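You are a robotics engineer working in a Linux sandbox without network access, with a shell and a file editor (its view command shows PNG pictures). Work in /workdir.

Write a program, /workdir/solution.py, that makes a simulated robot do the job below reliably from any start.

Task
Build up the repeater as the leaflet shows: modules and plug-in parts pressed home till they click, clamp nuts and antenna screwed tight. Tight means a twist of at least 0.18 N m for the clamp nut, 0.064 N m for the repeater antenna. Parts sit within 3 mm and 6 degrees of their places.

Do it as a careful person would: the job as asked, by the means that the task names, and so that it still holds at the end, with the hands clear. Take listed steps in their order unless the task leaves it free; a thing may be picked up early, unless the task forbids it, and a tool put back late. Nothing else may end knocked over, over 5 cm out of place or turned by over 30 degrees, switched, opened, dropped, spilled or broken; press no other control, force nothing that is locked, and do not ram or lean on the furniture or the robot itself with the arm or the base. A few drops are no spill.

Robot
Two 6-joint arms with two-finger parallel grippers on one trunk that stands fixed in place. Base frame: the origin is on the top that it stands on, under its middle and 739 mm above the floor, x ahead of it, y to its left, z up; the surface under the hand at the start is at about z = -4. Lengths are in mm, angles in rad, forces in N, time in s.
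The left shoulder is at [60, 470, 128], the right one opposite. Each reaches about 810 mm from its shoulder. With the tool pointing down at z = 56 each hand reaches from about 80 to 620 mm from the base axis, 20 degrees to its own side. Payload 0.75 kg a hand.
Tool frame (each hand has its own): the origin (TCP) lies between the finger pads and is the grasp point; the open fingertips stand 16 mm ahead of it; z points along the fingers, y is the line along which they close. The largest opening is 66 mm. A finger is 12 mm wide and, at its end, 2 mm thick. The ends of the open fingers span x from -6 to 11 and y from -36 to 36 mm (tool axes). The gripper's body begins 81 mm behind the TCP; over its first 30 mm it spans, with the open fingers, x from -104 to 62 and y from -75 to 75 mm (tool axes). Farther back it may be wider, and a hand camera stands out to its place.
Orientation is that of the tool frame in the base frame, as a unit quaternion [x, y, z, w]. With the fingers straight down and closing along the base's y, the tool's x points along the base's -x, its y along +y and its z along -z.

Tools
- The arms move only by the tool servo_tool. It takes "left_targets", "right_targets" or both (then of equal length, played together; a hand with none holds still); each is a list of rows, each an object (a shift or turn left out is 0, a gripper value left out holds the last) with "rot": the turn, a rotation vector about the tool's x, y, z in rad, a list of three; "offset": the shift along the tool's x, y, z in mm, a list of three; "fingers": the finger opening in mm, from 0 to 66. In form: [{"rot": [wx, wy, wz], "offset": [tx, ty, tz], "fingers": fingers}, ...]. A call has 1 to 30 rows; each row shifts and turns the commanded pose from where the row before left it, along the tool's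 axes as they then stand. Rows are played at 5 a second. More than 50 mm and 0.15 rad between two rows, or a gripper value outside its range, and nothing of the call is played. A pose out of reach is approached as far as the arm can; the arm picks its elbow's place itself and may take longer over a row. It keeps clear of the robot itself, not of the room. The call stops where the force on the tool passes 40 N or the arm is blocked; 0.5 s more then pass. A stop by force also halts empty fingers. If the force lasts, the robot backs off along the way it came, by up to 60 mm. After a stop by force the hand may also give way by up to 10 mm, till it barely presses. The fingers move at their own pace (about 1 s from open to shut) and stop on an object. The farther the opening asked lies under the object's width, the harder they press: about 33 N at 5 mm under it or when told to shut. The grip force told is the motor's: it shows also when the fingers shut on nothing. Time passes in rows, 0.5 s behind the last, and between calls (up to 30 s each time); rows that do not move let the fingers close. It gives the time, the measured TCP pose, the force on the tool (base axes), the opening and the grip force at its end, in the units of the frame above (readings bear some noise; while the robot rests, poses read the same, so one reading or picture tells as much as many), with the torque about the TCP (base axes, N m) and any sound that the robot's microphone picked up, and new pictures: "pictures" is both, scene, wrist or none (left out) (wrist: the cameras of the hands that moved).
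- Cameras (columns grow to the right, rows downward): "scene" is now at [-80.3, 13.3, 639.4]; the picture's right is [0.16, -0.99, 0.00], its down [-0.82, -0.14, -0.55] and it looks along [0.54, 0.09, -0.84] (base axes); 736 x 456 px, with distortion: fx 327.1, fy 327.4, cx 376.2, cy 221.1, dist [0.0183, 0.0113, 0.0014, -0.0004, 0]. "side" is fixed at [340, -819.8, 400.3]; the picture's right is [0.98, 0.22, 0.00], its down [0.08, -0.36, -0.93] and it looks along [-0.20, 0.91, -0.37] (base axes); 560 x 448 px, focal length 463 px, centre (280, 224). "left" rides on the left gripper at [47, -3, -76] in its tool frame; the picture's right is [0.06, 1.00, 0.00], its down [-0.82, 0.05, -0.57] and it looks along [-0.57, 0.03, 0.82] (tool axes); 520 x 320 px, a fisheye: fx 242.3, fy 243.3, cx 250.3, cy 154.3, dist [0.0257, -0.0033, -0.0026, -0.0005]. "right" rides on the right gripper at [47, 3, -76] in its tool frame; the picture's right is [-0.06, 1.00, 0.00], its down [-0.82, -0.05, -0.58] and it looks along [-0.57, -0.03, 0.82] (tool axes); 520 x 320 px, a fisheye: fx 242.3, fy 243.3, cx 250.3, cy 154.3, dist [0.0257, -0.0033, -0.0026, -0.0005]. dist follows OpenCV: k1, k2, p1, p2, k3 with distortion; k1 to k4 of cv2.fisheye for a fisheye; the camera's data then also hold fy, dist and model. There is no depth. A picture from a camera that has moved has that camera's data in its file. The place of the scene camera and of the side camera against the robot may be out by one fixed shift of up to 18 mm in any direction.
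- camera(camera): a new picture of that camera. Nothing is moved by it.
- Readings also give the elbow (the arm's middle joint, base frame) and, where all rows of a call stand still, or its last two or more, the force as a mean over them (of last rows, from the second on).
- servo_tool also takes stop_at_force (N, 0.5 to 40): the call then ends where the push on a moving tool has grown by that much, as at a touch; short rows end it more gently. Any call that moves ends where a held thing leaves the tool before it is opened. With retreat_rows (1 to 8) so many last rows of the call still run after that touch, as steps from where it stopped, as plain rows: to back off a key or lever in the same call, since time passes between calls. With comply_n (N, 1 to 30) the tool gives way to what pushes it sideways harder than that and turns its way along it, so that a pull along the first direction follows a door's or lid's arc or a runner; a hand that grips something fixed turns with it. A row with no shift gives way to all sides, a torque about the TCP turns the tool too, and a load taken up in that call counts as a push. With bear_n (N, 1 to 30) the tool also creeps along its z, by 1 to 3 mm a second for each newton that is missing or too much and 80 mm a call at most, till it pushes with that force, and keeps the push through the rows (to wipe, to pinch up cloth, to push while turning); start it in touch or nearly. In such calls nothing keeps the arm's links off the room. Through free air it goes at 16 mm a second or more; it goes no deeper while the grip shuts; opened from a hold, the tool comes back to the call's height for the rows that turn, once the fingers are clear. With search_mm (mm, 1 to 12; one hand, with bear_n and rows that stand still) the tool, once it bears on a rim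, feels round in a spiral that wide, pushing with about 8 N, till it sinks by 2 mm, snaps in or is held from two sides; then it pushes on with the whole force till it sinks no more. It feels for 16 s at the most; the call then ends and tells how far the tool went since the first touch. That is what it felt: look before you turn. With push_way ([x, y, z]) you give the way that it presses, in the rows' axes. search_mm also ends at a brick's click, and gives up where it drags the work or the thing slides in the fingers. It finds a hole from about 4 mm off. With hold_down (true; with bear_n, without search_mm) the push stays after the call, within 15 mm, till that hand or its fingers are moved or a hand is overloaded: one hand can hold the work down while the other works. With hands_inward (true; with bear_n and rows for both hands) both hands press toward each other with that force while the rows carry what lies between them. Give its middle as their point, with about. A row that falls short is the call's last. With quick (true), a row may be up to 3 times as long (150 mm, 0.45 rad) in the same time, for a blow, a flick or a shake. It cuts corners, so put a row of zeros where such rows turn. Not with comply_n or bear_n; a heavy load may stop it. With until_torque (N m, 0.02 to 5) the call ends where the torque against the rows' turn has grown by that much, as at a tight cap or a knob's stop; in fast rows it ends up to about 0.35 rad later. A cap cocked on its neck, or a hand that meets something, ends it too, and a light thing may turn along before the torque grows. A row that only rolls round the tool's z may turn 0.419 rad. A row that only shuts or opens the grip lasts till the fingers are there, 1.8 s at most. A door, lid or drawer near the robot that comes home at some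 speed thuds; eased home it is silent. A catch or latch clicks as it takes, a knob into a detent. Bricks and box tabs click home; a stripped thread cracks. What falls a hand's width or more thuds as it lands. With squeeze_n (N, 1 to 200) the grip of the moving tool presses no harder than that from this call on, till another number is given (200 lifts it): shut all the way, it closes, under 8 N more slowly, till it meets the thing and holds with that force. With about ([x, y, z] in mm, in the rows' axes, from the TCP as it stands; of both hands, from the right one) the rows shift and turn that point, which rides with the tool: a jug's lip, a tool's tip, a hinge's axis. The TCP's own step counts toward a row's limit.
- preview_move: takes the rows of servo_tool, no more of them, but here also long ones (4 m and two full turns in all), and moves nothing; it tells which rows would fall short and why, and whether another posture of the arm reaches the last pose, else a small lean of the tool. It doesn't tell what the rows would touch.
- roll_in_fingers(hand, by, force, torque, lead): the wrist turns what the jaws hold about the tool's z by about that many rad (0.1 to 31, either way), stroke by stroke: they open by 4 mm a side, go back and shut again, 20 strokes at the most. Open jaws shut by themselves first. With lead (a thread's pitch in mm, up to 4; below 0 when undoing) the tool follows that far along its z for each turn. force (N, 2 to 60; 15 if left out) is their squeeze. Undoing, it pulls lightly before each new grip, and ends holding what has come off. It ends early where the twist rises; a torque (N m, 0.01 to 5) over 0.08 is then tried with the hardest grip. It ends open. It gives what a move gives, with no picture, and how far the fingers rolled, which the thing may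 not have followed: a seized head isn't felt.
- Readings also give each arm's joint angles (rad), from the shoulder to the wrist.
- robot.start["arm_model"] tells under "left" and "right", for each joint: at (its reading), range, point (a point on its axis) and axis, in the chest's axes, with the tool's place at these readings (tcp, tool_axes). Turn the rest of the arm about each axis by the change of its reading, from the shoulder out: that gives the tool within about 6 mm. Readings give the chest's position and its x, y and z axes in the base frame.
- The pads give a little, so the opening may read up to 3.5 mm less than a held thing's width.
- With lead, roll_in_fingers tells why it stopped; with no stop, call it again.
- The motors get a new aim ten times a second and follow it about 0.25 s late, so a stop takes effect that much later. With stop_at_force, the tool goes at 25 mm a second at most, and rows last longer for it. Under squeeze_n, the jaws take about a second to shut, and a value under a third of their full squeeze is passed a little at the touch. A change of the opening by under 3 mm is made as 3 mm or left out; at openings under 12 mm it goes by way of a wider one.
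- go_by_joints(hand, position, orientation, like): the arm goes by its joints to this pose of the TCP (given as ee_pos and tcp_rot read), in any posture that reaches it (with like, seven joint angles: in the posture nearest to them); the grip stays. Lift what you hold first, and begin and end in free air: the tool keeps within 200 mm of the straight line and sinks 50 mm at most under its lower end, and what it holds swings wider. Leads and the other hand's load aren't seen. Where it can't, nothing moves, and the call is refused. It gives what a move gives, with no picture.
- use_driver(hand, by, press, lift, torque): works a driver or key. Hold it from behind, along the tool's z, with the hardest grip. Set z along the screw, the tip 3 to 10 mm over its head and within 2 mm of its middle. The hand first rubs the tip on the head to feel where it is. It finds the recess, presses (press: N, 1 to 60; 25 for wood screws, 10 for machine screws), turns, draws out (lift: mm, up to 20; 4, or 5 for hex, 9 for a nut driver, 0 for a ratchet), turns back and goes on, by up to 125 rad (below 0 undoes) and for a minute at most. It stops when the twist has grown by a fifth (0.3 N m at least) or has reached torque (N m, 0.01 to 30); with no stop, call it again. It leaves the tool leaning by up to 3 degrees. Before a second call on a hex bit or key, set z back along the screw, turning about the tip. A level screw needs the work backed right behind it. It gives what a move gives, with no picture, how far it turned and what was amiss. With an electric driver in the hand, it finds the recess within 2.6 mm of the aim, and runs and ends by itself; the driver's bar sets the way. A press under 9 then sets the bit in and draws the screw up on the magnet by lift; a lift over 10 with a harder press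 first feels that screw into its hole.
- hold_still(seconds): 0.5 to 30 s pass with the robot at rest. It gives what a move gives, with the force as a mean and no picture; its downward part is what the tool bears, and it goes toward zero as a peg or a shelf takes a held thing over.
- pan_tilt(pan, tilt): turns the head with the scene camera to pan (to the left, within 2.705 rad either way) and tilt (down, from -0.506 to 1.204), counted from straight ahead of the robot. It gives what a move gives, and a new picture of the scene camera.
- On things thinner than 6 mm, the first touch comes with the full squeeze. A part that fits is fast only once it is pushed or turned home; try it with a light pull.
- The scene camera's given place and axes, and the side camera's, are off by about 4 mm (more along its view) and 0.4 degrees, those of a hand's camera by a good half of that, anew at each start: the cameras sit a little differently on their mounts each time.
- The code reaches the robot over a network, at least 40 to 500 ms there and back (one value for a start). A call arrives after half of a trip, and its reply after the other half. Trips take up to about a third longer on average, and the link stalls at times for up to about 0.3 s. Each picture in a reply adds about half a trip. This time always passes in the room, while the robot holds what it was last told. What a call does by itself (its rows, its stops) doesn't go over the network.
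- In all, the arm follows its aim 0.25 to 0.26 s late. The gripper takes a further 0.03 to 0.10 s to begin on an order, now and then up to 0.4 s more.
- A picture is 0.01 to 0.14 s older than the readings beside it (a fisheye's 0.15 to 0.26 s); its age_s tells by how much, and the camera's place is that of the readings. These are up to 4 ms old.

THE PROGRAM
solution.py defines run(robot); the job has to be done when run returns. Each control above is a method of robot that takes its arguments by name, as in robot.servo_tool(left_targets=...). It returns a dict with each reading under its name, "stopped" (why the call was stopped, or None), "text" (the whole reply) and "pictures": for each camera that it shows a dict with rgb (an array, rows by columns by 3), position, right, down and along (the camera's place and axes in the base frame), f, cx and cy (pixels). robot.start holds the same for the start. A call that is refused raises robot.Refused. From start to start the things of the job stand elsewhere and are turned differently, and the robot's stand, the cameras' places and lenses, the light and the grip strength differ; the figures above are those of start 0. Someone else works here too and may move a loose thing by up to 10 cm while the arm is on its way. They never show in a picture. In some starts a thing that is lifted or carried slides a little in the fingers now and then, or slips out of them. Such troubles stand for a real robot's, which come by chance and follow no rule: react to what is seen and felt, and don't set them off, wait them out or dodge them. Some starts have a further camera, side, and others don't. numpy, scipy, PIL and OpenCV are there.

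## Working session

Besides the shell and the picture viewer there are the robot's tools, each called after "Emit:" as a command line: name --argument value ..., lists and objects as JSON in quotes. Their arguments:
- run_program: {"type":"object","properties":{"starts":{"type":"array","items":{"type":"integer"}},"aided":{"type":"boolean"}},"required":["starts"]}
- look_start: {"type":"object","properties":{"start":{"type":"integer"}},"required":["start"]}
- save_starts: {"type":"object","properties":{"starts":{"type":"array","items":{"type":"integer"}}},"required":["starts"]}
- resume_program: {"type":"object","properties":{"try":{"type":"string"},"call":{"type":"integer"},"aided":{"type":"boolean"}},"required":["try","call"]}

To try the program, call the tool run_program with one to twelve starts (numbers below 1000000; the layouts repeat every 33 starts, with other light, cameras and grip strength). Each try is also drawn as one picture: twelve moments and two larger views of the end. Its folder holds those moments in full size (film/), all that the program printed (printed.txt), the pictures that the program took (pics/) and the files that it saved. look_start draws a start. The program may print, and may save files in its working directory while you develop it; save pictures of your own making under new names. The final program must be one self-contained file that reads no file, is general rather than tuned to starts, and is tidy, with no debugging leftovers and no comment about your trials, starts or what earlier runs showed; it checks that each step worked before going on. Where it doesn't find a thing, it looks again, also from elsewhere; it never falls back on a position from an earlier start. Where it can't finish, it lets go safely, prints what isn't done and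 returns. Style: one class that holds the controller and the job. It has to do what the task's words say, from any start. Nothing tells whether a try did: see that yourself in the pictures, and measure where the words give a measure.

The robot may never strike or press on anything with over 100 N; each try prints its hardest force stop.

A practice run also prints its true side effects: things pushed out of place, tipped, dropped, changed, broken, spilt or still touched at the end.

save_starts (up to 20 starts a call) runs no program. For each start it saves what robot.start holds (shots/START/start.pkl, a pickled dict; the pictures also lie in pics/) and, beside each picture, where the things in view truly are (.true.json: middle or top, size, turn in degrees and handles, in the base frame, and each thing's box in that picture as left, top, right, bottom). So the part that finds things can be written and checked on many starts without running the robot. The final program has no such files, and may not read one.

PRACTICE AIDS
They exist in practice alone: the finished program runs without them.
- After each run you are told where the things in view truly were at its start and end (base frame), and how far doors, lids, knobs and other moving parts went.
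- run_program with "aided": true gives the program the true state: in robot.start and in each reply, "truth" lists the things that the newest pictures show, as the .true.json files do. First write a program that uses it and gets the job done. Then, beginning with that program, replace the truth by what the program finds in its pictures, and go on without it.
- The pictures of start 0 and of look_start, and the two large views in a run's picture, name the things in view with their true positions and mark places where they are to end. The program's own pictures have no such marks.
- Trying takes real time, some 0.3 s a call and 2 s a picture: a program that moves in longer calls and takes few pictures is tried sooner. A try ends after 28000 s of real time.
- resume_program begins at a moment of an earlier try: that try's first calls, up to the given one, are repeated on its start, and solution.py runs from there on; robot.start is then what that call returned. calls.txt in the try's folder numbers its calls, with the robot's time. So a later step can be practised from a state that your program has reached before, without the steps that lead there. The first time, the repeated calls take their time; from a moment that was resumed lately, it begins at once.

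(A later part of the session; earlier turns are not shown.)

```bash
cd /workdir && cat src/p5_kit* src/p5b_find*
```

```text
def pinches(frame, width, points, angles, depths, final=True, cost=0.0):
    """Grasps that close along a frame's y, come from its z turned by an angle, and reach a depth past a point.

    Each row holds the tool's pose in the part's frame, the width, a cost and whether the part can be
    seated from it. Earlier points and depths are preferred.
    """
    rows = []
    for (i, point), angle, (k, depth), flip in itertools.product(enumerate(points), angles, enumerate(depths), (0, np.pi)):
        pose = shift(*point) @ frame @ turn("y", np.pi + angle * DEG) @ turn("z", flip) @ shift(*(depth * EZ - FINGER_TIP))
        rows.append(np.r_[pose.ravel(), width, cost + 0.35 * i + 0.3 * k, final])
    return np.array(rows)


def fits_hand(shape, rows):
    """Which grasps keep the hand off the part, and the fingertips too when it stands off."""
    poses, body = rows[:, :16].reshape(-1, 4, 4), [(shape, np.eye(4))]
    return ((clearance(balls_at(poses, HAND_BALLS), body) > 8)
            & (clearance(balls_at(poses, finger_balls(rows[0, 16] + 4)), body) > 1)
            & (clearance(balls_at(poses @ shift(z=-STANDOFF), finger_balls(0)), body) > 6))


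STANDOFF = 48.0
ACROSS_X, ACROSS_Y, ACROSS_Z = turn("z", np.pi / 2), np.eye(4), turn("x", np.pi / 2)
UPRIGHT, UPSIDE_DOWN = np.eye(4), turn("x", np.pi)
ON_BACK, ON_FRONT = turn("x", -np.pi / 2), turn("x", np.pi / 2)
ON_LEFT, ON_RIGHT = turn("y", -np.pi / 2), turn("y", np.pi / 2)


# By kind: how proud of its seat a part stands till it is made fast, how far it may tilt there,
# and from which side, in its own frame, a camera best sees how it lies.
KINDS = {"module": (11, 0.06, (1, 1.3, 1)), "bar": (2, 0.05, (0.3, 0.5, 1)), "nut": (6, 0.15, (0.4, 0.4, 1)),
         "link": (2, 0.2, (0.5, 1, 0.5)), "fuse": (4.5, 0.4, (0.5, 1, 0.5)), "crystal": (2, 0.25, (0.5, 1, 0.5)),
         "knob": (2, 0.2, (0.5, 0.5, 1)), "key": (4, 0.15, (0.5, 1, 0.7)), "antenna": (3.5, 0.1, (1, 1, 1))}


def part_of(name, kind, paint, shape, seat, depth, grasps, rests, turns, spots=()):
    """A part of the kit: its seat in the chassis's frame, how deep it goes in, and in how many turns it looks alike."""
    low, high = np.min(shape.boxes, (0, 1)), np.max(shape.boxes, (0, 1))
    corners = np.array(list(itertools.product(*zip(low, high))))
    skin = np.array(list(itertools.product(*(np.linspace(a, b, int((b - a) / 16) + 2) for a, b in zip(low, high)))))
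    middle, grasps = (low + high) / 2, np.vstack([rows[fits_hand(shape, rows)] for rows in grasps])
    slant = np.arccos(unit(place(grasps[:, :16].reshape(-1, 4, 4), HAND_CAMERA))[:, 2]) / DEG
    views = 0.04 * np.maximum(abs(slant - 34) - 16, 0) + 5 * (slant > 55)
    proud, tilt, side = KINDS[kind]
    return Record(
        proud=proud, tilt=tilt, sides=np.array(list(itertools.product((-1, 1), repeat=3))) * side,
        lift=75.0 if kind == "module" else 40.0,
        name=name, kind=kind, paint=paint, model=shape, seat=shift(*seat), depth=depth, spots=np.reshape(spots, (-1, 7)),
        middle=middle, size=high - low, top=high[2], balls=np.c_[skin, np.zeros(len(skin))],
        rests=[shift(z=-place(rest, corners - middle)[:, 2].min()) @ rest @ shift(*-middle) for rest in rests],
        twins=turn("z", np.arange(turns) * 2 * np.pi / turns),
        grasps=Record(poses=grasps[:, :16].reshape(-1, 4, 4), widths=grasps[:, 16], costs=grasps[:, 17],
                      final=grasps[:, 18] > 0, views=views),
        stands=[], holder=None, pose=None, seated=False, ruled_out=[])


def module(name, paint, slot):
    body = block(32, 119.3, 2.5, 59.9, paint, 0.9)
    body.edges = body.edges[body.edges[:, 8] > -0.5]
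    at_foot = body.edges[:, 11] < -0.5
    body.edges[at_foot, 9:12] = -body.edges[at_foot, 6:9]
    body.boxes = solid((-16, -60, 0), (16, 60, 60)).boxes
    pieces = [body, oblong(at(0, 32.7, 60), 24.8, 6.3, "dark"), oblong(at(0, -60, 46.1), 29.8, 9.3, "light", up=EZ)]
    pieces += [disc(at(x, -60, z), 4, "light", EZ) for x in (-11, 11) for z in (34.1, 55)]
    pieces += [oblong(at(16 * side, 0, 30), 70.2, 30.3, "light", side * EY, EZ) for side in (-1, 1)]
    pieces += [disc(at(x, LINK_Y, 60), 5.3, "dark") for x in (-9, 9) if abs(BAYS[paint] + x) < 80]
    pieces += [oblong(at(0, FRONT_Y, 60), *slot, "dark"),
               rod(4.3, 60, 70, "light", y=REAR_Y) if paint == "green" else oblong(at(0, REAR_Y, 60), *slot, "dark")]
    spots = [(x, 60 * side, z, 0, side, 0, side) for x in (-8, -4, 0, 4, 8) for z in (44, 48) for side in (-1, 1)]
    spots += [(x, y, 30 + 30 * side, 0, 0, side, side) for x in (-8, 8) for y in (-38, -25, 0, 25, 42) for side in (-1, 1)]
    grasps = [pinches(ACROSS_X, 32, [(0, 0, 42), (0, -18, 42), (0, 18, 42)], range(-180, 180, 10), [3]),
              pinches(ACROSS_Z, 60, [(0, -4, 30), (0, -30, 30), (0, 34, 30)], range(0, 360, 10), [3, -4], final=False)]
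    return part_of(name, "module", paint, model(*pieces), (BAYS[paint], -0.3, BAY_FLOOR), 25.3, grasps,
                   [ON_LEFT, ON_RIGHT, UPRIGHT, UPSIDE_DOWN, ON_BACK, ON_FRONT], 1, spots)


def plug(name, kind, paint, shape, x, y, body, depth):
    """A flat plug-in part; its frame lies under the middle of its body."""
    width, thickness, height = body
    span = height if kind == "link" else height + depth
    grasps = [pinches(ACROSS_X, width, [(0, 0, height - d) for d in (11, 8.5, 6)], np.arange(-135, 136, 7.5), [4, 2, 0]),
              pinches(ACROSS_Y, thickness, [(0, 0, height - 12)], range(-30, 31, 15), [0], cost=0.3),
              pinches(ACROSS_Z, span, [(0, 0, height - span / 2)], range(0, 360, 15), [3, 1], final=False, cost=1.5)]
    part = part_of(name, kind, paint, shape, (x, y, MODULE_TOP), depth, grasps, [ON_BACK, ON_LEFT, UPSIDE_DOWN], 2)
    part.rests, part.stands = part.rests[:1], part.rests[1:] + [UPRIGHT]
    return part


def on_faces(thickness, z, width, height, paint):
    """Print or trim on both faces of a flat part."""
    return [oblong(at(0, side * thickness / 2, z), width, height, paint, -side * EX, EZ) for side in (-1, 1)]


def link(name, paint, x):
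    shape = model(weighted(block(43.8, 11.7, 0, 19.8, paint, 2.3), 0.5 if paint == "dark" else 1),
                  *(weighted(rod(4.2, -9.7, 0, "gold", x), 1.5) for x in (-17, 17)),
                  *on_faces(12.1, 11, 20, 6.4, "dark" if paint == "light" else "light"))
    return plug(name, "link", paint, shape, x, LINK_Y, (44, 12, 20), 10)


def fuse(name, y):
    shape = model(block(25.8, 9, 0, 19.9, "beige", 1), block(20.3, 3.7, -8, 1.5, "light", 1.5))
    return plug(name, "fuse", "beige", shape, BAYS["red"], y, (26, 9, 20), 8)


def crystal(name, paint, bay, y):
    shape = model(block(19.5, 10.3, -0.5, 23.4, paint, 2.5), *on_faces(11.4, 1, 20.7, 2.9, "light"),
                  block(12, 5.7, -8.4, 1, "gold", 1.5), solid((-10, -5.5, 0), (10, 5.5, 2)))
    return plug(name, "crystal", paint, shape, BAYS[bay], y, (20, 11, 24), 8)


def plan_key():
    shape = model(block(18, 9.2, 0, 34.2, "red", 2.5), block(12, 5.7, -8.4, 1, "gold", 1.5))
    part = plug("plan key", "key", "red", shape, BAYS["green"], FRONT_Y, (18, 9, 34), 8)
    part.holder = TRAY_AT + (90, -80, 0)
    return part


def knob():
    grasps = [pinches(ACROSS_X, 20, [(0, 0, 9)], np.arange(-180, 180, 7.5), [4, 1])]
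    return part_of("squelch knob", "knob", "dark", model(rod(19.3, 0, 17.6, "dark")), (BAYS["green"], REAR_Y, MODULE_TOP), 10,
                   grasps, [UPRIGHT, UPSIDE_DOWN, ON_BACK], 24)


def nut(name, x):
    shape = model(disc(at(0, 0, 14), 24.9, "any"), disc(at(0, 0, 14), 6, "dark"), disc(at(0, 0, 4), 24.9, "any", -EY),
                  disc(at(0, 0, 0), 13, "any", -EY), disc(at(0, 0, 0), 6, "dark", -EY),
                  solid((-12.5, -12.5, 4), (12.5, 12.5, 14)), solid((-6, -6, 0), (6, 6, 4)))
    grasps = [pinches(ACROSS_X, 25, [(0, 0, 9)], np.arange(-180, 180, 7.5), [3.5, 2, 0])]
    return part_of(name, "nut", "light", shape, (x, POST_Y, MODULE_TOP + 10), STUD_TOP - MODULE_TOP - 10, grasps,
                   [UPRIGHT, UPSIDE_DOWN, ON_BACK], 24)


def antenna():
    shape = model(rod(12.3, 12, 84, "dark"), rod(15, 0, 12, "dark"))
    grasps = [pinches(ACROSS_X, 12, [(0, 0, 60), (0, 0, 45)], range(-75, 76, 15), [3])]
    part = part_of("antenna", "antenna", "dark", shape, SOCKET, 3.5, grasps, [ON_BACK], 24)
    part.stands, part.holder = [shift(z=-12)], TRAY_AT + (90, 80, 0)
    return part


def clamp_bar():
    shape = model(oblong(at(0, 0, 10), 255.5, 15.4, "light"), solid((-128, -8, 0), (128, 8, 10)),
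                  *(disc(at(x, 0, 10), 6.6, "dark") for x in (-POST_X, POST_X)))
    grasps = [pinches(ACROSS_Y, 16, [(0, 0, 5), (-15, 0, 5), (15, 0, 5)], range(-30, 31, 10), [2.5, 1])]
    return part_of("clamp bar", "bar", "light", shape, (0, POST_Y, MODULE_TOP), STUD_TOP - MODULE_TOP, grasps, [UPRIGHT], 2)


LINK_Y, FRONT_Y, REAR_Y = -48, -16, 14


def kit():
    """The parts in the leaflet's order."""
    return [module("power module", "red", (21.4, 4.5)), module("receiver module", "blue", (12.7, 6.1)),
            module("control module", "green", (12.7, 6.1)), module("transmitter module", "yellow", (12.7, 6.1)),
            clamp_bar(), nut("left clamp nut", -POST_X), nut("right clamp nut", POST_X),
            link("orange link", "orange", -52), link("white link", "light", 0), link("black link", "dark", 52),
            fuse("rear fuse", REAR_Y), fuse("front fuse", FRONT_Y),
            crystal("teal crystal", "teal", "blue", REAR_Y), crystal("purple crystal", "purple", "blue", FRONT_Y),
            crystal("brown crystal", "brown", "yellow", REAR_Y), crystal("pink crystal", "pink", "yellow", FRONT_Y),
            knob(), plan_key(), antenna()]


RESTING, LEANING = np.array([3, 3, 0.9, 0.01, 0.01, 0.08]), np.array([3, 3, 5, 0.2, 0.2, 0.1])
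GRID = 4.0


def glance(view, shape, pose, reach, hiders=(), plane=(EX, EY)):
    """Slides a model in a plane by up to the reach; gives the best agreement with the picture, and its pose."""
    line = outline(sight_of(view, shape, pose, hiders=hiders))
    if len(line.pixels) < 8:
        return 0.0, pose
    pitch = 2.0 / np.median(norm(line.flow[:, 0, :3]))
    steps = np.arange(-int(reach / pitch), int(reach / pitch) + 1) * pitch
    slides = np.stack(np.meshgrid(steps, steps), -1).reshape(-1, 2) @ plane
    skip = 1 + len(line.pixels) // 90
    scores = agreement(view, line, np.tensordot(slides @ view.pose[:3, :3], line.flow[::skip, :, :3], (1, 2)), skip)
    return scores.max() / (line.weights.sum() + 3) * line.unhidden ** 0.5, shift(*slides[scores.argmax()]) @ pose


def markings(views, part, pose, hiders):
    """How well the painted and the bare spots bear out a module's front and its top, each from -1 to 1."""
    points, normals = place(pose, part.spots[:, :3]), part.spots[:, 3:6] @ pose[:3, :3].T
    votes, counts, bare, axes = 0, 1, chroma((100, 96, 88)), abs(part.spots[:, 4:6])
    for view in views:
        pixels, eye = pixels_of(view, points), view.pose[:3, 3]
        seen = (dot(unit(eye - points), normals) > 0.25) & lookup(view.clear, pixels) & unhidden(eye, points, hiders)
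        strength = ((chroma(sample(view.rgb, pixels[None])[0]) - bare) / (chroma(PAINTS[part.paint]) - bare)).real
        votes += seen * np.clip((strength - 0.23) / 0.14, -1, 1) * part.spots[:, 6] @ axes
        counts += seen @ axes
    return votes / counts


def plainness(views, part, pose):
    """How well the ends of a nut or knob bear out a pose, from -1 to 1: the top is plain, the underside is not."""
    nutlike, votes = part.kind == "nut", [0.0]
    radii, levels, limit = (np.arange(4.8, 10.6, 0.4), (4, 14), 0.05) if nutlike else (np.arange(-6, 7, 3), (0, 17.6), 0.65)
    spokes = np.outer(np.exp(np.arange(32) * np.pi / 16 * 1j), radii)
    for view in views:
        facing = unit(place(inverse(pose), view.pose[:3, 3]) - part.middle)[2]
        points = place(pose, np.dstack([spokes.real, spokes.imag, np.full(spokes.shape, levels[int(facing > 0)])]))
        level = np.log(sample(view.rgb, pixels_of(view, points)).reshape(8, 4, -1, 3).mean((1, 3)) + 8)
        ripple = np.median((level[:, 4:] + level[:, :-4] - 2 * level[:, 2:-2]).max(1))
        if abs(facing) > 0.55:
            votes.append(np.sign(facing) * np.clip(2 - 2 * ripple / limit, -1, 0.3 if nutlike and abs(facing) > 0.95 else 0.8))
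    return max(votes, key=abs)


def credit(view, part, pose, hiders):
    """How far a fit is to be believed: less where the paint within its outline is wrong or much is hidden."""
    line = outline(sight_of(view, part.model, pose, hiders=hiders))
    own = np.isin(line.paints, [PAINT_NAMES.index(part.paint), PAINT_NAMES.index("any")])
    if not own.any():
        return 0.0
    inset = np.clip(2.5 * norm(line.flow[own, :1, :3]), 1.5, 4)
    found = chroma(sample(view.rgb, (line.pixels[own] - inset * line.normals[own])[None])[0])
    if PAINTS[part.paint] is None:
        return min(1, 0.3 + np.mean(abs(found) < 0.085)) * line.unhidden ** 0.6
    ratio = found / chroma(PAINTS[part.paint])
    return min(1, 0.3 + 1.4 * np.mean((abs(np.angle(ratio)) < 0.2) & (abs(abs(ratio) - 0.9) < 0.55))) * line.unhidden ** 0.2


def refit(views, part, pose, spread, hiders=(), tries=2):
    """The part's pose near a guess; the spread is that of shifts of its middle and of turns about it."""
    middle, back = pose @ shift(*part.middle), shift(*-part.middle)

    def sights_at(x):
        errors = shift(*np.r_[x[6:], 0, 0, 0].reshape(-1, 3).T)
        return [sight_of(view, part.model, nudged(middle, x) @ back, error @ view.pose, hiders)
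                for view, error in zip(views, errors)]

    root = np.eye(3 + 3 * len(views))
    root[:6, :6] = np.diag(spread) if np.ndim(spread) == 1 else spread
    result = fit(sights_at, root, tries)
    result.pose = nudged(middle, result.x) @ back
    return result


def best_of(views, part, poses, reach, spread, hiders=(), plane=(EX, EY), unlikely=lambda pose: 0):
    """Fits from the few poses that look likeliest at a glance at the last view."""
    guesses = sorted((glance(views[-1], part.model, pose, reach, hiders, plane) for pose in poses),
                     key=lambda guess: unlikely(guess[1]) - guess[0])
    return [refit(views, part, pose, spread, hiders, 0) for _, pose in guesses[:3 + len(poses) // 15]]


def floats(part, pose, supports):
    """Whether the part would fall from this pose, as nothing is near under its middle or under both its ends."""
    skin, middle = place(pose, part.balls[:, :3]), place(pose, part.middle)
    under = np.r_[middle + (skin - middle) * 0.9, [middle]]
    borne = skin[:, 2].min() - on_top(under, supports)[:, 2] < 6 + BAR_REST * (part.kind == "bar")
    return not (borne[-1] or (borne[:-1] & borne[-2::-1]).any())


def recognise(views, part, feet, reach, hiders=(), guesses=()):
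    """The likeliest way for the part to rest near one of some points on its supports, or near a guess.

    The result's belief tells how well the pictures bear it out, and sure whether they tell its ends apart.
    """
    flips, poses = {"module": "xyz", "nut": "x", "knob": "x"}.get(part.kind, ""), []
    step = np.clip(0.045 * norm(views[-1].pose[:3, 3] - feet[0]) / part.size.max(), 0.05, 0.3)
    for foot, rest in itertools.product(feet, part.rests[::1 + (part.kind in ("module", "knob"))] + part.stands):
        turns = max(len(part.twins) if abs(rest[2, 2]) > 0.9 else 1, 2 if flips else 1)
        poses += list(shift(*foot) @ turn("z", np.arange(0, 6.28 / turns, step)) @ rest)

    def unlikely(pose):
        return 0.15 * (part.holder is None and max(pose[2, :3] @ rest[2, :3] for rest in part.rests) < 0.7)

    def merit(result):
        result.belief = result.share * max(credit(view, part, result.pose, hiders) for view in views)
        result.belief *= 0.5 if floats(part, result.pose, hiders) else 1
        return result.belief - unlikely(result.pose)

    def ends(result):
        if part.kind == "module":
            return markings(views, part, result.pose, hiders)
        return np.full(2, plainness(views, part, result.pose))

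    best = max(best_of(views, part, poses, reach, RESTING, hiders, unlikely=unlikely), key=merit)
    best = max(best, *(refit(views, part, pose, RESTING, hiders) for pose in (*guesses, best.pose)), key=merit)
    if 0.4 * (not guesses) < best.belief < 0.8:
        leaning = max((refit(views, part, pose, LEANING, hiders, 3) for pose in (*guesses, best.pose)), key=merit)
        best = leaning if leaning.belief > best.belief + 0.12 else best
    if flips:
        pivot = shift(z=min(part.middle[2], 30))
        results = [best] + [refit(views, part, best.pose @ pivot @ turn(axis, np.pi) @ inverse(pivot), RESTING, hiders, 1)
                            for axis in flips]
        best = max(results, key=lambda result: merit(result) + 0.15 * ends(result).sum())
    best.sure = not flips or ends(best).min() > 0.45
    return best


def on_top(points, supports):
    """The points, raised or lowered to the highest of the (model, pose) supports at each."""
    level = np.full(points.shape[:-1], -np.inf)
    for shape, pose in supports:
        own, flat = place(inverse(pose), points), np.argsort(abs(pose[2, :3]))[:2]
        for box in shape.boxes:
            over = ((own[..., flat] > box[0, flat]) & (own[..., flat] < box[1, flat])).all(-1)
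            level[over] = np.maximum(level[over], place(pose, box)[:, 2].max())
    return np.concatenate([points[..., :2], level[..., None]], -1)


def drape(view, ground, hiders):
    """The view's colours on a grid of points, and how much each of them counts."""
    points = place(inverse(view.pose), ground)
    pixels = project(view, points)
    seen = lookup(view.clear, pixels) & (points[..., 2] > 0)
    seen[seen] = unhidden(view.pose[:3, 3], ground[seen], hiders)
    steepness = (view.pose[2, 3] - ground[..., 2]) / norm(points)
    return sample(view.rgb, pixels), np.float32(seen * np.maximum(steepness - 0.3, 0) * (300 / norm(points)) ** 2)


def paint_map(drapes, ground, paint):
    """How much each point of the grid stands out in the paint from its surroundings at the same height."""
    total, tiers = 0, np.rint(ground[..., 2] - ground[..., 2].min())
    gain = np.where((tiers == TRAY_AT[2]) & (paint == "light"), 4, 1)
    plain = PAINTS[paint] is None or paint in ("beige", "brown")
    for colours, weights in drapes:
        level = np.float32(likeness(colours, paint))
        for tier, limit in itertools.product(np.unique(tiers), (np.inf, 1, 0.5) if plain else ()):
            some = np.float32((tiers == tier) & (weights > 0) & (abs(level) < limit))
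            level -= (tiers == tier) * cv2.blur(level * some, (31, 31)) / (cv2.blur(some, (31, 31)) + 1e-4)
        total += weights * np.clip(gain * level, 0, 1.5)
    return total / (sum(weights for _, weights in drapes) + 0.01)


def blobs(image, part, count):
    """The cells of a paint map in which the part's footprint stands out most; longer streaks don't count."""
    width, length = np.sort(part.size)[1:] / 2 / GRID
    x, y = np.mgrid[(slice(-int(length) - 4, int(length) + 5),) * 2]
    yaws = np.arange(0, np.pi, min(0.2, 0.6 * width / length))[:, None, None]
    along, across = abs(x * np.cos(yaws) + y * np.sin(yaws)), abs(y * np.cos(yaws) - x * np.sin(yaws))
    image = image - np.max([cv2.morphologyEx(image, cv2.MORPH_OPEN, np.uint8(line))
                            for line in (along < length + 3.5) & (across < 0.5)], 0)
    score = np.zeros_like(image)
    for out in np.maximum(along - length, across - width):
        inner, ring = out < 0, (out > 1) & (out < 4)
        score = np.maximum(score, cv2.filter2D(image, -1, inner / inner.sum() - 0.8 * ring / ring.sum()))
    peaks = np.argwhere((score == ndimage.maximum_filter(score, int(width + length) + 1)) & (score > 0.06))
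    return peaks[np.argsort(-score[tuple(peaks.T)])[:count]]


def find_grip(view, part, tool, grip, expected):
    """How a part sits in the fingers, and whether it has left the grip that it had."""
    spread = np.kron(np.eye(2), tool[:3, :3]) * [1.5, 0.6, 1.5, 0.012, 0.02, 0.012]
    result = refit([view], part, tool @ grip, spread)
    if result.share > expected - 0.08 and result.strain < 2.5:
        return result, False
    x, z, angle = (a.ravel() for a in np.meshgrid(range(-18, 19, 6), range(-12, 25, 6), np.arange(-24, 25, 8) * DEG))
    pivot = tool @ shift(*PAD)
    poses = pivot @ shift(x, 0, z) @ turn("y", angle) @ shift(*-PAD) @ grip
    poses = poses[(abs(place(inverse(poses), pivot[:3, 3]) - part.middle) < part.size / 2 + 7).all(1)]

    def unlikely(pose):
        step = step_of(inverse(pivot) @ pose @ inverse(grip) @ shift(*PAD))
        return 0.004 * norm(step[:3]) + 0.4 * norm(step[3:])

    slid = best_of([view], part, poses, 3.5, spread * [2, 1, 2, 1, 2.5, 1], plane=tool[:3, :3:2].T, unlikely=unlikely)
    return max(result, *slid, key=lambda some: some.found.sum() / (some.sought.sum() + 8) - unlikely(some.pose)
               + 0.03 * (some is result)), True
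```

```bash
cd /workdir && cat src/p6_class*
```

```text
# ---------------------------------------------------------------- the job

# What the pictures calibrate: the joints' zeros, the cameras' mounts, the bench's and the chassis's place.
ZEROS = {"left": slice(0, 6), "right": slice(6, 12)}
MOUNTS = {"left": slice(12, 18), "right": slice(18, 24)}
BENCH_PLACE, CHASSIS_PLACE = slice(24, 28), slice(28, 31)
FIRST_DOUBT = np.r_[[0.012, 0.012, 0.012, 0.035, 0.035, 0.035] * 2, [2, 2, 2, 0.004, 0.004, 0.004] * 2,
                    12, 12, 6, 0.04, 7, 7, 0.03]
DRIFT = np.r_[[0.0003] * 12, [0.03, 0.03, 0.03, 0.0001, 0.0001, 0.0001] * 2, 0.02, 0.02, 0.02, 0, 0.15, 0.15, 0.001]
OPEN, PICK_GAPE, SEAT_GAPE = 66.0, 12.0, 3.0
REGRASP, ATTEMPTS = 4.0, 5
LEVER = np.array([1, 1, 1, 150, 150, 150])
PLUGS = ("link", "fuse", "crystal", "knob", "key")
TORQUES, PITCH, STROKE = {"nut": 0.18, "antenna": 0.064}, 1.0, 5.3
# Points of the bench that each hand looks at in a survey, and its bearing in degrees.
OUTLOOKS = {"right": [(330, -150, 0), (150, 30, 180), (300, 160, 120), (420, 10, 90)],
            "left": [(60, -150, 0), (20, 80, 180), (-60, 0, -90), (-150, -140, -90), (-280, 80, -60), (-450, 0, 0)]}


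class RepeaterJob:
    """Drives the robot and builds the repeater."""

    def __init__(self, robot):
        self.robot, self.reading = robot, robot.start
        self.state, self.doubt = np.zeros(len(FIRST_DOUBT)), np.diag(FIRST_DOUBT ** 2)
        self.aims = dict.fromkeys(HANDS)
        self.senses = {hand: np.zeros(6) for hand in HANDS}
        self.push, self.clicked, self.jolted = 0.0, False, set()
        self.goals, self.mounts, self.dice = {}, {}, np.random.default_rng(0)
        self.parts, self.pads = kit(), []
        self.held = self.grip = self.old_grip = self.grip_share = self.busy = None

    # ------------------------------------------------------------ where things are

    def read_pose(self, hand):
        return pose_of(self.reading[f"{hand}_ee_pos"], Rotation.from_quat(self.reading[f"{hand}_tcp_rot"]).as_matrix())

    def joints(self, hand):
        return joints_for(hand, self.read_pose(hand)) + self.state[ZEROS[hand]]

    def tool(self, hand):
        return tool_at(hand, self.joints(hand))

    def opening(self, hand):
        return self.reading[f"{hand}_grip_width"]

    def bench(self, state=None):
        x, y, z, yaw = (self.state if state is None else state)[BENCH_PLACE]
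        return shift(x, y, z) @ turn("z", yaw)

    def chassis(self, state=None):
        x, y, yaw = (self.state if state is None else state)[CHASSIS_PLACE]
        return self.bench(state) @ shift(x, y) @ turn("z", yaw)

    def bodies(self, without=None):
        """Everything that stands in the way, as (model, pose) pairs."""
        bench = self.bench()
        fixed = [(shape, bench) for shape in (TABLE, TRAY, ROOM, OTHER_KIT)]
        fixed += [(CHASSIS, self.chassis()), (LEAFLET, bench @ LEAFLET_AT), (STAND, np.eye(4)), *ARM_BASES, *self.pads]
        return fixed + [(part.model, part.pose) for part in self.parts
                        if part.pose is not None and part is not without and part is not self.held]

    def hiders(self, without=None):
        """What may hide things from a camera, as (model, pose) pairs."""
        return [(CHASSIS, self.chassis()), (TRAY, self.bench()), (TABLE, shift(z=-3) @ self.bench()),
                *((shape, shift(z=-3) @ pose) for shape, pose in self.pads)] + [
            (part.model, part.pose) for part in self.parts if part.pose is not None and part is not without]

    def own_room(self, hand, joints, width):
        """How much nearer to the arm's base the robot, which goes by its readings, would let the hand come."""
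        tools = tool_at(hand, joints - self.state[ZEROS[hand]])
        return clearance(balls_at(tools, np.r_[HAND_BALLS, finger_balls(width)]), ARM_BASES, 40.0) - 10

    def room_at(self, hand, joints, width, bodies):
        """How much room the arm has at each of these joint angles; less than none where it would pick another posture."""
        _, fore, tool = arm_frames(hand, joints)
        balls = [balls_at(tool, np.r_[HAND_BALLS, finger_balls(width)]), balls_at(fore, FOREARM_BALLS)]
        if self.held:
            balls.append(balls_at(tool @ self.grip, self.held.balls))
        room = np.minimum(clearance(np.concatenate(balls, -2), bodies), self.own_room(hand, joints, width))
        return np.where(abs(joints_for(hand, tool) - joints).max(-1) < 0.01, room, -99)

    # ------------------------------------------------------------ moving

    def play(self, hand, path, fingers=None, push=0.0, **options):
        """Moves along true joint angles, one row each, and ends pushing down with about this force."""
        if self.aims[hand] is None:
            self.take_aim(hand)
        rows = []
        for goal, self.push in zip(path, np.linspace(self.push, push, len(path) + 1)[1:]):
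            self.senses[hand] = np.clip(self.senses[hand] + (goal - self.goals[hand]) / 0.0007, -1, 1)
            self.goals[hand] = goal
            for pose in between(self.aims[hand], self.aim_for(hand, goal), 49, 0.148):
                step = step_of(inverse(self.aims[hand]) @ pose)
                if norm(step[:3]) < 0.6 and norm(step[3:]) < 0.006:
                    rows.append({})
                else:
                    rows.append({"offset": step[:3].tolist(), "rot": step[3:].tolist()})
                    self.aims[hand] = pose
        if fingers is not None:
            rows[0]["fingers"] = float(fingers)
        chunks = np.array_split(rows, (len(rows) + 29) // 30)
        for chunk in chunks:
            extra = options if chunk is chunks[-1] else {**options, "pictures": "none"}
            self.command("servo_tool", **{f"{hand}_targets": list(chunk)}, **extra)
            if self.reading["stopped"]:
                raise RuntimeError(self.reading["stopped"])
            if "out of reach" in self.reading["text"]:
                self.jolted.add(hand)
                if norm(self.lag(hand) * LEVER) > 10 + push:
                    self.take_aim(hand)
                    raise RuntimeError("out of reach")

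    def command(self, control, **arguments):
        """Calls a control and keeps its reply. After a stop the commanded poses are the measured ones."""
        self.reading = getattr(self.robot, control)(**arguments)
        self.clicked |= any("heard" in line and ("snap" in line or "click" in line)
                            for line in self.reading["text"].splitlines())
        if self.reading["stopped"]:
            self.push, self.jolted = 0.0, set(HANDS)
            for hand in HANDS:
                self.aims[hand], self.goals[hand] = self.read_pose(hand), self.joints(hand)

    def aim_for(self, hand, goal):
        """The pose to command so that the joints, with their sag and friction, come to the goal."""
        sag = sag_of(hand, goal, self.push)
        trail = (FRICTION + FRICTION_SHARE * abs(sag)) * self.senses[hand]
        return tool_at(hand, goal - self.state[ZEROS[hand]] - sag + trail)

    def take_aim(self, hand):
        """Sets the commanded pose, from which rows count, to a known one."""
        self.goals[hand], self.senses[hand] = self.joints(hand), np.zeros(6)
        aim = self.aims[hand] = self.aim_for(hand, self.goals[hand])
        self.jolted.discard(hand)
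        self.command("go_by_joints", hand=hand, position=aim[:3, 3].tolist(), like=list(self.reading[f"{hand}_joint angles"]),
                     orientation=Rotation.from_matrix(aim[:3, :3]).as_quat().tolist())

    def lag(self, hand):
        """The step from the tool's goal to where it is."""
        return difference(self.tool(hand), tool_at(hand, self.goals[hand]))

    def trim(self, hand):
        """Learns from where a move through free air ended."""
        lag = self.lag(hand)
        self.aims[hand] = nudged(self.aims[hand], lag * np.clip(norm(lag * LEVER) / 7, 0.3, 0.9))
        if norm(lag * LEVER) > 9:
            self.jolted.add(hand)

    def settle(self, hand):
        """Brings the tool nearer to its goal if it has come to rest off it."""
        for _ in range(2):
            if norm(self.lag(hand)[:3]) > 2.5:
                self.trim(hand)
                self.play(hand, [self.goals[hand]] * 3)
        if norm(self.lag(hand)[:3]) > 5:
            raise RuntimeError("the fingers are blocked")

    def route(self, hand, goal):
        """The shortest free path of joint angles to the goal, by way of some postures around the straight one."""
        if joint_room(goal) < -0.1:
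            raise RuntimeError("out of reach")
        ends, bodies, width = np.array([self.joints(hand), goal]), self.bodies(), self.opening(hand)
        tools = tool_at(hand, ends)
        ends = joints_for(hand, tools)
        rooms = self.room_at(hand, ends, width, bodies)

        def free(start, end):
            dense = np.linspace(start, end, 2 * len(joint_path(start, end)) + 1)
            away = norm(tool_at(hand, dense)[:, None, :3, 3] - tools[:, :3, 3])
            return (self.room_at(hand, dense, width, bodies) >= np.minimum((rooms - 1.5 + 0.15 * away).min(1), 15)).all()

        scatter = self.dice.random((3, 150, 6))
        near = ends[0] + scatter[0] * (goal - ends[0]) + scatter[1] - 0.5 + scatter[2, :, :1] * (0, -0.7, 0, 0, 0, 0)
        near = np.vstack([joints_for(hand, shift(z=z) @ tools) for z in (40, 90, 160)] + [PARKED, near])
        near = np.clip(near, JOINTS_LOW, JOINTS_HIGH)
        stops = np.r_[ends, near[self.room_at(hand, near, width, bodies) > 8]]
        lengths, tested = rows_for(stops[:, None] - stops) + 3, set()
        for _ in range(400):
            before, way = csgraph.dijkstra(lengths, indices=1, return_predecessors=True)[1], [0]
            if before[0] < 0:
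                break
            while way[-1] != 1:
                way.append(before[way[-1]])
            legs = list(zip(way, way[1:]))
            blocked = [(a, b) for a, b in legs if (a, b) not in tested and not free(stops[a], stops[b])]
            if not blocked:
                return np.vstack([[*joint_path(stops[a], stops[b]), stops[b]] for a, b in legs])
            tested.update(legs)
            for a, b in blocked:
                lengths[a, b] = lengths[b, a] = 0
        raise RuntimeError("no free way for the arm")

    def travel(self, hand, goal, **options):
        """Takes a hand to these joint angles, after the other one has made room."""
        if self.busy != hand:
            self.park()
        self.busy = hand
        if hand in self.jolted:
            self.take_aim(hand)
        self.play(hand, [*self.route(hand, goal), goal], **options)
        self.trim(hand)

    def glide(self, hand, pose, stride=12, rests=0, **options):
        """Moves the tool straight to a pose, by the stride in each row."""
        path = joints_for(hand, between(tool_at(hand, self.goals[hand]), pose, stride))
        if joint_room(path).min() < -0.1:
            raise RuntimeError("out of reach")
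        self.play(hand, [*path] + [path[-1]] * rests, **options)

    def relax(self, hand, push=0.0, goal=None):
        """Lets the arm rest without strain where it is, or at joint angles nearby."""
        self.goals[hand], self.senses[hand] = self.joints(hand) if goal is None else goal, np.zeros(6)
        self.play(hand, [self.goals[hand]] * 2, push=push)

    def fingers(self, hand, width, **options):
        self.command("servo_tool", **{f"{hand}_targets": [{"fingers": float(width)}, {}]}, **options)

    # ------------------------------------------------------------ seeing

    def camera_of(self, view, state, jitter=np.zeros(6)):
        """The true pose of a view's camera by a calibration."""
        if view.hand is None:
            return nudged(view.given, jitter)
        tool = tool_at(view.hand, view.joints + state[ZEROS[view.hand]] + jitter)
        return tool @ nudged(self.mounts[view.hand], state[MOUNTS[view.hand]])

    def last_view(self, camera):
        """The view of the last reply, with the robot's own parts marked as not clear."""
        view = make_view(self.reading["pictures"][camera])
        view.hand, view.given = camera if camera in HANDS else None, view.pose
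        if view.hand:
            view.joints = joints_for(camera, self.read_pose(camera))
            view.pose = self.camera_of(view, self.state)
            if self.held:
                self.held.pose = self.tool(camera) @ self.grip
            corners = place(inverse(view.pose) @ self.tool(camera), finger_corners(self.opening(camera), FINGER[:, 0]))
            cover(view, np.concatenate([corners[:, 1:], corners[:, :-1]], 2).reshape(-1, 8, 3), 3)
        return view

    def register(self, view, tries=3):
        """Finds the view's true pose by the chassis and the tray, and learns from it."""
        size = len(self.state)
        self.doubt = self.doubt + np.diag(DRIFT ** 2)
        root = np.diag(np.r_[np.zeros(size), [0.0008] * 6 if view.hand else [7, 7, 7, 0.007, 0.007, 0.007]])
        root[:size, :size] = np.linalg.cholesky(self.doubt)
        hiders = self.hiders()
        modules = [(part, self.hiders(part)) for part in self.parts if part.seated and part.kind == "module"]

        def sights_at(x):
            state = self.state + x[:size]
            camera, chassis = self.camera_of(view, state, x[size:]), self.chassis(state)
            return [sight_of(view, CHASSIS, chassis, camera, hiders[1:]),
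                    sight_of(view, TRAY, self.bench(state), camera, hiders[:1] + hiders[2:]),
                    *(sight_of(view, part.model, chassis @ part.seat, camera, others) for part, others in modules)]

        result = fit(sights_at, root, tries)
        good = result.share > 0.55 and result.found.sum() > 40
        if good:
            self.state, self.doubt = self.state + result.x[:size], result.cov[:size, :size]
            view.pose = self.camera_of(view, self.state, result.x[size:])
            for part in self.parts:
                part.pose = self.chassis() @ part.seat if part.seated else part.pose
        return good

    def find_mounts(self):
        """Finds where each hand's camera sits by the fingers in its first picture."""
        for hand in HANDS:
            view = make_view(self.reading["pictures"][hand])
            mount = self.mounts[hand] = inverse(self.read_pose(hand)) @ view.pose
            fingers, own = fingers_model(self.opening(hand)), MOUNTS[hand]
            result = fit(lambda x: [sight_of(view, fingers, np.eye(4), nudged(mount, x))], FIRST_DOUBT[own])
            if result.share > 0.6:
                self.state[own], self.doubt[own, own] = result.x, result.cov

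    def find_bench(self, view):
        """Finds the dark chassis beside the light tray."""
        x, y = np.meshgrid(np.arange(-160, 441, 4), np.arange(-120, 121, 4))
        pattern = np.float32((abs(x - TRAY_AT[0]) < 120) & (abs(y - TRAY_AT[1]) < 105)) - 0.4 * ((abs(x) < 135) & (abs(y) < 75))
        xs, ys, guesses = np.arange(-700, 900, 4), np.arange(0, 760, 4), []
        for yaw in np.arange(-120, -59, 3) * DEG:
            frame = shift(z=20) @ turn("z", yaw)
            scores = cv2.matchTemplate(plan_of(view, frame, xs, ys)[0].mean(2), np.float32(pattern), cv2.TM_CCOEFF_NORMED)
            guesses += [(scores[j, i], *place(frame, at(xs[i] + 160, ys[j] + 120, -25)), yaw)
                        for j, i in np.argwhere(scores == ndimage.maximum_filter(scores, 15))]
        for _, *self.state[BENCH_PLACE] in sorted(guesses, reverse=True)[:25]:
            if self.register(view, 6):
                return True
        self.state[BENCH_PLACE] = 0
        return False

    def park(self):
        """Takes the arms out of the way."""
        for hand in HANDS:
            if hand not in self.goals:
                start = self.joints(hand)
                raised = start - (0, 0.2, 0, 0, 0, 0)
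                self.play(hand, np.r_[joint_path(start, raised), joint_path(raised, PARKED)], fingers=OPEN)
        if self.busy:
            self.travel(self.busy, PARKED, fingers=OPEN)
            self.busy = None

    def look_at(self, hands, point, distance, side=EZ, bearing=None, without=None):
        """Takes a picture of a point, from as near to the given side as an arm can; None if none can."""
        yaw, pitch, roll, farther = (a.ravel() for a in np.meshgrid(
            np.arange(0, 360, 20) * DEG, np.arange(-72, 49, 12) * DEG, (-0.4, 0, 0.4), (0, 40, 90)))
        gaze, reach = at(-np.sin(20 * DEG), 0, np.cos(20 * DEG)), distance + farther
        poses = shift(*point) @ turn("z", yaw) @ turn("y", np.pi - pitch) @ turn("x", roll)
        sides = -poses[:, :3, :3] @ gaze
        poses = poses @ shift(*-(HAND_CAMERA + np.outer(reach, gaze)).T)
        cost = 8 * norm(sides - unit(side)) + abs(roll) + 0.04 * farther + (0 if bearing is None else abs(wrap(yaw - bearing)))
        options, bodies = [], self.bodies()
        for hand in hands:
            joints = joints_for(hand, poses)
            costs = (cost + 0.3 * abs(joints - self.joints(hand)).sum(1) + 0.01 * norm(point - SHOULDERS[hand]))
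            order = [k for k in np.argsort(costs) if joint_room(joints[k]) > 0]
            for batch in np.array_split(order, len(order) // 60 + 1) if order else ():
                rays = point + sides[batch, None] * np.linspace(15, reach[batch], 20).T[..., None]
                good = batch[(self.room_at(hand, joints[batch], OPEN, bodies) > 18)
                             & (clearance(np.concatenate([rays, 0 * rays[..., :1]], -1), self.bodies(without)) > 2)]
                if len(good):
                    options.append((costs[good[0]], hand, joints[good[0]]))
                    break
        if not options:
            return None
        _, hand, joints = min(options)
        self.travel(hand, joints, fingers=OPEN, pictures="wrist")
        view = self.last_view(hand)
        self.register(view)
        return view
```

```bash
cd /workdir && cat src/p6b_search* src/p7_plan*
```

```text
    # ------------------------------------------------------------ finding the parts

    def supports(self):
        return [(TABLE, self.bench()), *self.hiders()[:2], *self.pads,
                *((part.model, part.pose) for part in self.parts if part.seated and part.kind == "module")]

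    def feet(self, part, point):
        """Points near this one at each height at which the part may rest there."""
        around = point + 0.4 * np.median(part.size) * np.array([0 * EX, EX, -EX, EY, -EY])
        levels = on_top(around, self.supports())[:, 2]
        if part.kind == "bar":
            return [at(*point[:2], z) for z in np.unique([levels.max(), *self.bench()[2, 3] + (0, BAR_REST)])]
        stacked = max(levels[0], on_top(around[:1], self.hiders(part))[0, 2])
        return [at(*point[:2], z) for z in np.unique([*levels, stacked])]

    def survey(self):
        """Looks the whole bench over with the head's camera and the hands', each time from other sides."""
        self.park()
        self.command("pan_tilt", pan=0.1, tilt=1.1)
        scene, again = self.last_view("scene"), self.state[BENCH_PLACE].any()
        if again:
            self.register(scene)
        elif not self.find_bench(scene):
            raise RuntimeError("the chassis and the tray are not seen")
        views = []
        for hand, outlooks in OUTLOOKS.items():
            for x, y, bearing in outlooks + again * self.dice.uniform(-50, 50, np.shape(outlooks)):
                views.append(self.look_at([hand], place(self.bench(), at(x, y, 10)), 300, bearing=bearing * DEG))
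        for view in filter(None, views):
            view.pose = self.camera_of(view, self.state)
        return [scene, *filter(None, views)]

    def search(self, parts, views):
        """Gives each of these parts the pose that the views bear out best, or none."""
        hints = {}
        for part in parts:
            hints[part.name] = [place(frame, point) for frame, point in ((part.pose, part.middle), (self.bench(), part.holder))
                                if frame is not None and point is not None]
            part.pose = None
        x, y = np.meshgrid(np.arange(-600, 720, GRID), np.arange(-420, 360, GRID))
        ground = on_top(place(self.bench(), np.dstack([x, y, 0 * x])), self.supports())
        parts = sorted(parts, key=lambda part: (part.size.max() < 100, part.holder is None, PAINTS[part.paint] is None,
                                                -part.size.max()))
        for height, group in itertools.groupby(parts, lambda part: 22 if part.size.max() > 100 else 8):
            drapes = [drape(view, ground + height * EZ, self.bodies()[1:]) for view in views]
            for part in group:
                cells = [np.unravel_index(norm((ground - point)[..., :2]).argmin(), x.shape) for point in hints[part.name]]
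                others = [(other.model, other.pose) for other in self.parts if other.pose is not None
                          and (PAINTS[part.paint] is None or other.paint == part.paint)]
                cells = [(i, j) for i, j in (*cells, *blobs(paint_map(drapes, ground, part.paint), part, 16))
                         if all(norm(ground[i, j, :2] - point[:2]) > 22 for point in part.ruled_out)
                         and clearance(np.r_[ground[i, j] + height * EZ, 0][None], others) > 2]
                best = 0.4
                for (rank, (i, j)), choice in itertools.product(enumerate(cells), range(min(len(views), 2))):
                    if best > 0.84 - 0.005 * rank:
                        break
                    view = views[np.argsort([-weights[i - 2:i + 3, j - 2:j + 3].sum() for _, weights in drapes])[choice]]
                    result = recognise([view], part, self.feet(part, ground[i, j]), 1.3 * height, self.hiders(part))
                    if result.belief - 0.005 * rank > best:
                        best, part.pose = result.belief - 0.005 * rank + 0.04, result.pose
                for view in views:
                    view.slopes.clear()

    def take_stock(self):
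        """Finds the bench, the parts and the pad that the clamp bar lies on."""
        self.search(self.parts, self.survey())
        for part in self.parts:
            if part.kind == "bar" and part.pose is not None:
                pose = shift(*part.pose[:2, 3], self.bench()[2, 3] + BAR_REST) @ turn("z", heading(part.pose[:2, 0]))
                self.pads = [(BAR_PAD, pose)]

    def inspect(self, part, views):
        """Looks closely at a part where it is thought to be, from more sides till it is clear how it lies."""
        looks, sides, result = [], [EZ], None
        standing = self.chassis() @ part.seat @ shift(z=part.proud)
        for count in range(5):
            point = place(part.pose, part.middle)
            view = self.look_at(HANDS, point, 125 + part.size.max() / 2, sides[-1], without=part)
            if view is None:
                break
            looks.append(view)
            guesses = [pose for pose in (part.pose, standing) if norm(place(pose, part.middle) - point) < 30]
            result = recognise(looks[-3:], part, self.feet(part, point), 14, self.hiders(part), guesses)
            if result.belief < min(0.36 + 0.1 * count, 0.54):
                break
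            part.pose = result.pose
            if result.belief > (0.56 if count else 0.78) and (result.sure or self.in_seat(part)):
                self.check_neighbours(part, view)
                part.ruled_out.clear()
                return True
            toward = unit(SHOULDERS[view.hand] - point) - 1.3 * sum(sides)
            sides.append(max(unit(part.sides @ part.pose[:3, :3].T), key=lambda side: side[:2] @ toward[:2] - 9 * (side[2] < 0.2)))
        views += looks[-1:]
        return False

    def check_neighbours(self, part, view):
        """Brings the poses of the other loose parts in a close view up to date."""
        for other in self.parts:
            if other is part or other.seated or other.pose is None or norm((other.pose - view.pose)[:3, 3]) > 260:
                continue
            last, result = other.pose, refit([view], other, other.pose, RESTING * 1.5, self.hiders(other))
            if result.sought[0] > 20 and result.share > 0.55:
                other.pose = result.pose
            elif result.sought[0] > 20 and result.share < 0.3:
                self.search([other], [view])
                if other.pose is None or norm((other.pose - last)[:3, 3]) > 130:
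                    other.pose = last

    def locate(self, part):
        """Finds a part: where it was last, else nearby, else anywhere on the bench."""
        views, last = [], part.pose

        def found(tries):
            for _ in range(tries * bool(views)):
                self.search([part], views)
                if part.pose is None:
                    return False
                point = place(part.pose, part.middle)
                if self.inspect(part, views):
                    return True
                part.ruled_out.append(point)
            return False

        if last is not None:
            if self.inspect(part, views):
                return
            point = on_top(place(last, part.middle[None]), self.supports())[0]
            views += filter(None, [self.look_at(HANDS, point, 260, bearing=bearing) for bearing in (-1.6, 1.6)])
            if found(2):
                return
        views = self.survey()
        self.search([other for other in self.parts if not other.seated], views)
        if not found(4):
            part.ruled_out = part.ruled_out[1:] if part.pose is not None else []
            part.pose = None
            raise RuntimeError("it is not seen")

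    # ------------------------------------------------------------ planning

    def grasp_costs(self, part, poses, usable, gape):
        """By pose, hand and grasp: how awkward it is to hold the part there; infinite where it can't be."""
        grasps, bodies = part.grasps, self.bodies(part)
        costs = np.full((len(poses), len(HANDS), len(usable)), np.inf)
        pairs = np.argwhere(usable & (poses[:, 2, :3] @ grasps.poses[:, :3, 2].T < -0.3))
        for batch in np.array_split(pairs, len(pairs) // 1500 + 1):
            for side, hand in enumerate(HANDS):
                tools = poses[batch[:, 0]] @ grasps.poses[batch[:, 1]]
                joints = joints_for(hand, np.array([tools, tools @ shift(z=-STANDOFF), shift(z=part.lift) @ tools]))
                slack = np.where(abs(joints - joints[0]).max((0, 2)) < 0.7, joint_room(joints).min(0), -1)
                some = np.flatnonzero(slack > 0)
                _, fore, tool = arm_frames(hand, joints[:2, some])
                room = clearance(np.concatenate([balls_at(tool, HAND_BALLS), balls_at(fore, FOREARM_BALLS)], 2), bodies).min(0)
                some, room = some[room > 3], room[room > 3]
                widths, gaps = grasps.widths[batch[some, 1]], np.zeros(len(some))
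                for width in np.unique(widths):
                    opening, alike = min(width + gape, OPEN), some[widths == width]
                    balls = np.vstack([finger_balls(opening)]
                                      + [finger_balls(opening)[::3] - (0, 0, back, 0) for back in (20, STANDOFF)])
                    gaps[widths == width] = np.minimum(clearance(balls_at(tools[alike], balls), bodies, 4.0),
                                                       self.own_room(hand, joints[:, alike], opening).min(0))
                cost = (0.06 * np.maximum(15 - room, 0) + 0.25 * (4 - gaps) + 4 * np.maximum(0.25 - slack[some], 0)
                        + 1.0 * (1 + tools[some, 2, 2]))
                costs[batch[some, 0], side, batch[some, 1]] = np.where(gaps > 0.3, cost, np.inf)
        return costs

    def free_spots(self, part):
        """Points on the table, well apart, with room for the part and the fingers."""
        x, y = np.meshgrid(np.arange(-360, 481, 20), np.arange(-260, 141, 20))
        feet = place(self.bench(), np.c_[x.ravel(), y.ravel(), 0 * x.ravel()])
        balls = np.c_[feet + 5 * EZ, np.full(len(feet), min(norm(part.size[[0, 2]]) / 2, 45))]
        room = clearance(balls[:, None], self.bodies(part)[1:], 70.0)
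        reach = np.array([abs(norm(feet - shoulder) - 440) for shoulder in SHOULDERS.values()])
        merit = np.where(room > 18, room - 0.2 * reach.min(0) - 0.05 * reach.max(0), -np.inf)
        spots = []
        while len(spots) < 14 and np.isfinite(merit.max()):
            spots.append(feet[merit.argmax()])
            merit[norm(feet - spots[-1]) < 75] = -np.inf
        return spots

    def stops_for(self, part, rests):
        """Poses in which the part can be set down on the table in one of these ways."""
        stops = np.array([shift(*spot) @ turn("z", yaw * DEG) @ rest
                          for spot in self.free_spots(part) for yaw in range(0, 360, 30) for rest in rests]).reshape(-1, 4, 4)
        return stops[clearance(balls_at(stops, part.balls), self.bodies(part)[1:]) > 15]

    def plan(self, part, aside=False):
        """The first move of the easiest way to the part's seat: a hand, a grasp and where to set it down, if at all.

        With aside the way has to lead over the table. None if there is no way.
        """
        grasps = part.grasps
        starts, seats = part.pose @ part.twins, self.chassis() @ part.seat @ part.twins
        first = self.grasp_costs(part, starts, np.ones(len(grasps.costs), bool), PICK_GAPE)
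        if not np.isfinite(first).any():
            return None
        last = self.grasp_costs(part, shift(z=part.proud) @ seats, grasps.final, SEAT_GAPE)
        take, seat = first.min(0) + grasps.costs, last.min(0) + grasps.views
        onward, stops = seat, None
        for breadth in (30, 150):
            if (take + onward).min() < (5 + 2 * REGRASP if breadth > 30 else 5 * (not aside)):
                break
            usable = np.zeros(len(grasps.costs), bool)
            for costs in (*take, *(seat + grasps.costs)):
                ranked = np.argsort(costs)[:np.isfinite(costs).sum()]
                usable[ranked[:breadth // 2]] = usable[ranked[::len(ranked) // breadth + 1]] = True
            usable[grasps.costs == 0] |= breadth > 30
            stops = self.stops_for(part, part.rests)
            middle = self.grasp_costs(part, stops, usable, PICK_GAPE)
            for _ in range(3):
                via = middle + (middle + grasps.costs + onward).min((1, 2), keepdims=True) + REGRASP
                onward = np.minimum(seat, via.min(0, initial=np.inf))
        total = take + (via.min(0, initial=np.inf) if aside else onward)
        if not np.isfinite(total.min()):
            return None
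        side, grasp = np.unravel_index(total.argmin(), total.shape)
        part.pose = starts[first[:, side, grasp].argmin()]
        direct = onward[side, grasp] == seat[side, grasp] and not aside
        return Record(hand=HANDS[side], index=grasp, grasp=grasps.poses[grasp], width=grasps.widths[grasp], cost=total.min(),
                      twin=part.twins[last[:, side, grasp].argmin() * direct],
                      stop=None if direct else stops[via[:, side, grasp].argmin()])

    def plan_touch(self, part, pose, point, way=0 * EX):
        """A hand and a tool pose that put the shut fingertips on a point of the part's top, and can go on by a way."""
        yaw, lean = (a.ravel() * DEG for a in np.meshgrid(range(0, 360, 15), range(-48, 49, 6)))
        poses = shift(*point) @ shift(z=4.85 * abs(np.sin(lean))) @ turn("z", heading(pose[:2, 0]) + yaw)
        poses = poses @ turn("y", np.pi + lean) @ shift(*-FINGER_TIP)
        others, costs = self.bodies(part), []
        for hand in HANDS:
            joints = joints_for(hand, np.array([poses, shift(*way) @ poses, shift(z=30) @ poses, shift(*way + 30 * EZ) @ poses]))
            slack = np.where(abs(joints - joints[0]).max((0, 2)) < 1, joint_room(joints).min(0), -1)
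            room = np.minimum(self.room_at(hand, joints[0], 0, others + [(part.model, shift(z=-3) @ pose)]),
                              self.room_at(hand, joints[1], 0, others))
            cost = (3 * abs(lean) + 6 * np.maximum(0.3 - slack, 0) + np.maximum(2.5 - room, 0) + 0.6 * (hand != self.busy)
                    + 0.1 * abs(joints[0] - self.joints(hand)).sum(1))
            costs.append(np.where((slack > 0) & (room > 0), cost, np.inf))
        side, best = np.unravel_index(np.argmin(costs), (len(HANDS), len(poses)))
        return Record(hand=HANDS[side], pose=poses[best], way=way) if np.isfinite(costs[side][best]) else None

    def plan_drag(self, part):
        """A touch that drags the part along a free, straight way to where more grasps reach it."""
        yaws, lengths = np.arange(0, 360, 20) * DEG + heading(self.bench()[:2, 0]), np.arange(0, 121, 5)
        ways = lengths[:, None, None] * turn("z", yaws)[:, :3, 0]
        poses = shift(*np.moveaxis(ways, -1, 0)) @ part.pose
        room = clearance(balls_at(shift(z=4) @ poses, part.balls), self.bodies(part), 1.0)
        ends = (np.minimum.accumulate(room) > room[0] - 1.5) & (lengths[:, None] % 30 == 0) & (lengths[:, None] > 0)
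        ends[ends] = [not floats(part, pose, self.hiders(part)) for pose in poses[ends]]
        costs = self.grasp_costs(part, (poses[ends][:, None] @ part.twins).reshape(-1, 4, 4), part.grasps.costs < 0.4, PICK_GAPE)
        counts = np.isfinite(costs).sum((1, 2)).reshape(-1, len(part.twins)).sum(1)
        longest = part.pose[:3, part.size.argmax()] * part.size.max()
        for way in ways[ends][np.argsort(norm(ways[ends]) / 300 - counts / counts.max(initial=1))][:8]:
            for point in on_top(place(part.pose, part.middle) + np.outer((0, -0.25, 0.25), longest), [(part.model, part.pose)]):
                touch = self.plan_touch(part, part.pose, point, way) if np.isfinite(point[2]) else None
                if touch:
                    return touch
        raise RuntimeError("the fingers can't get at it")
```

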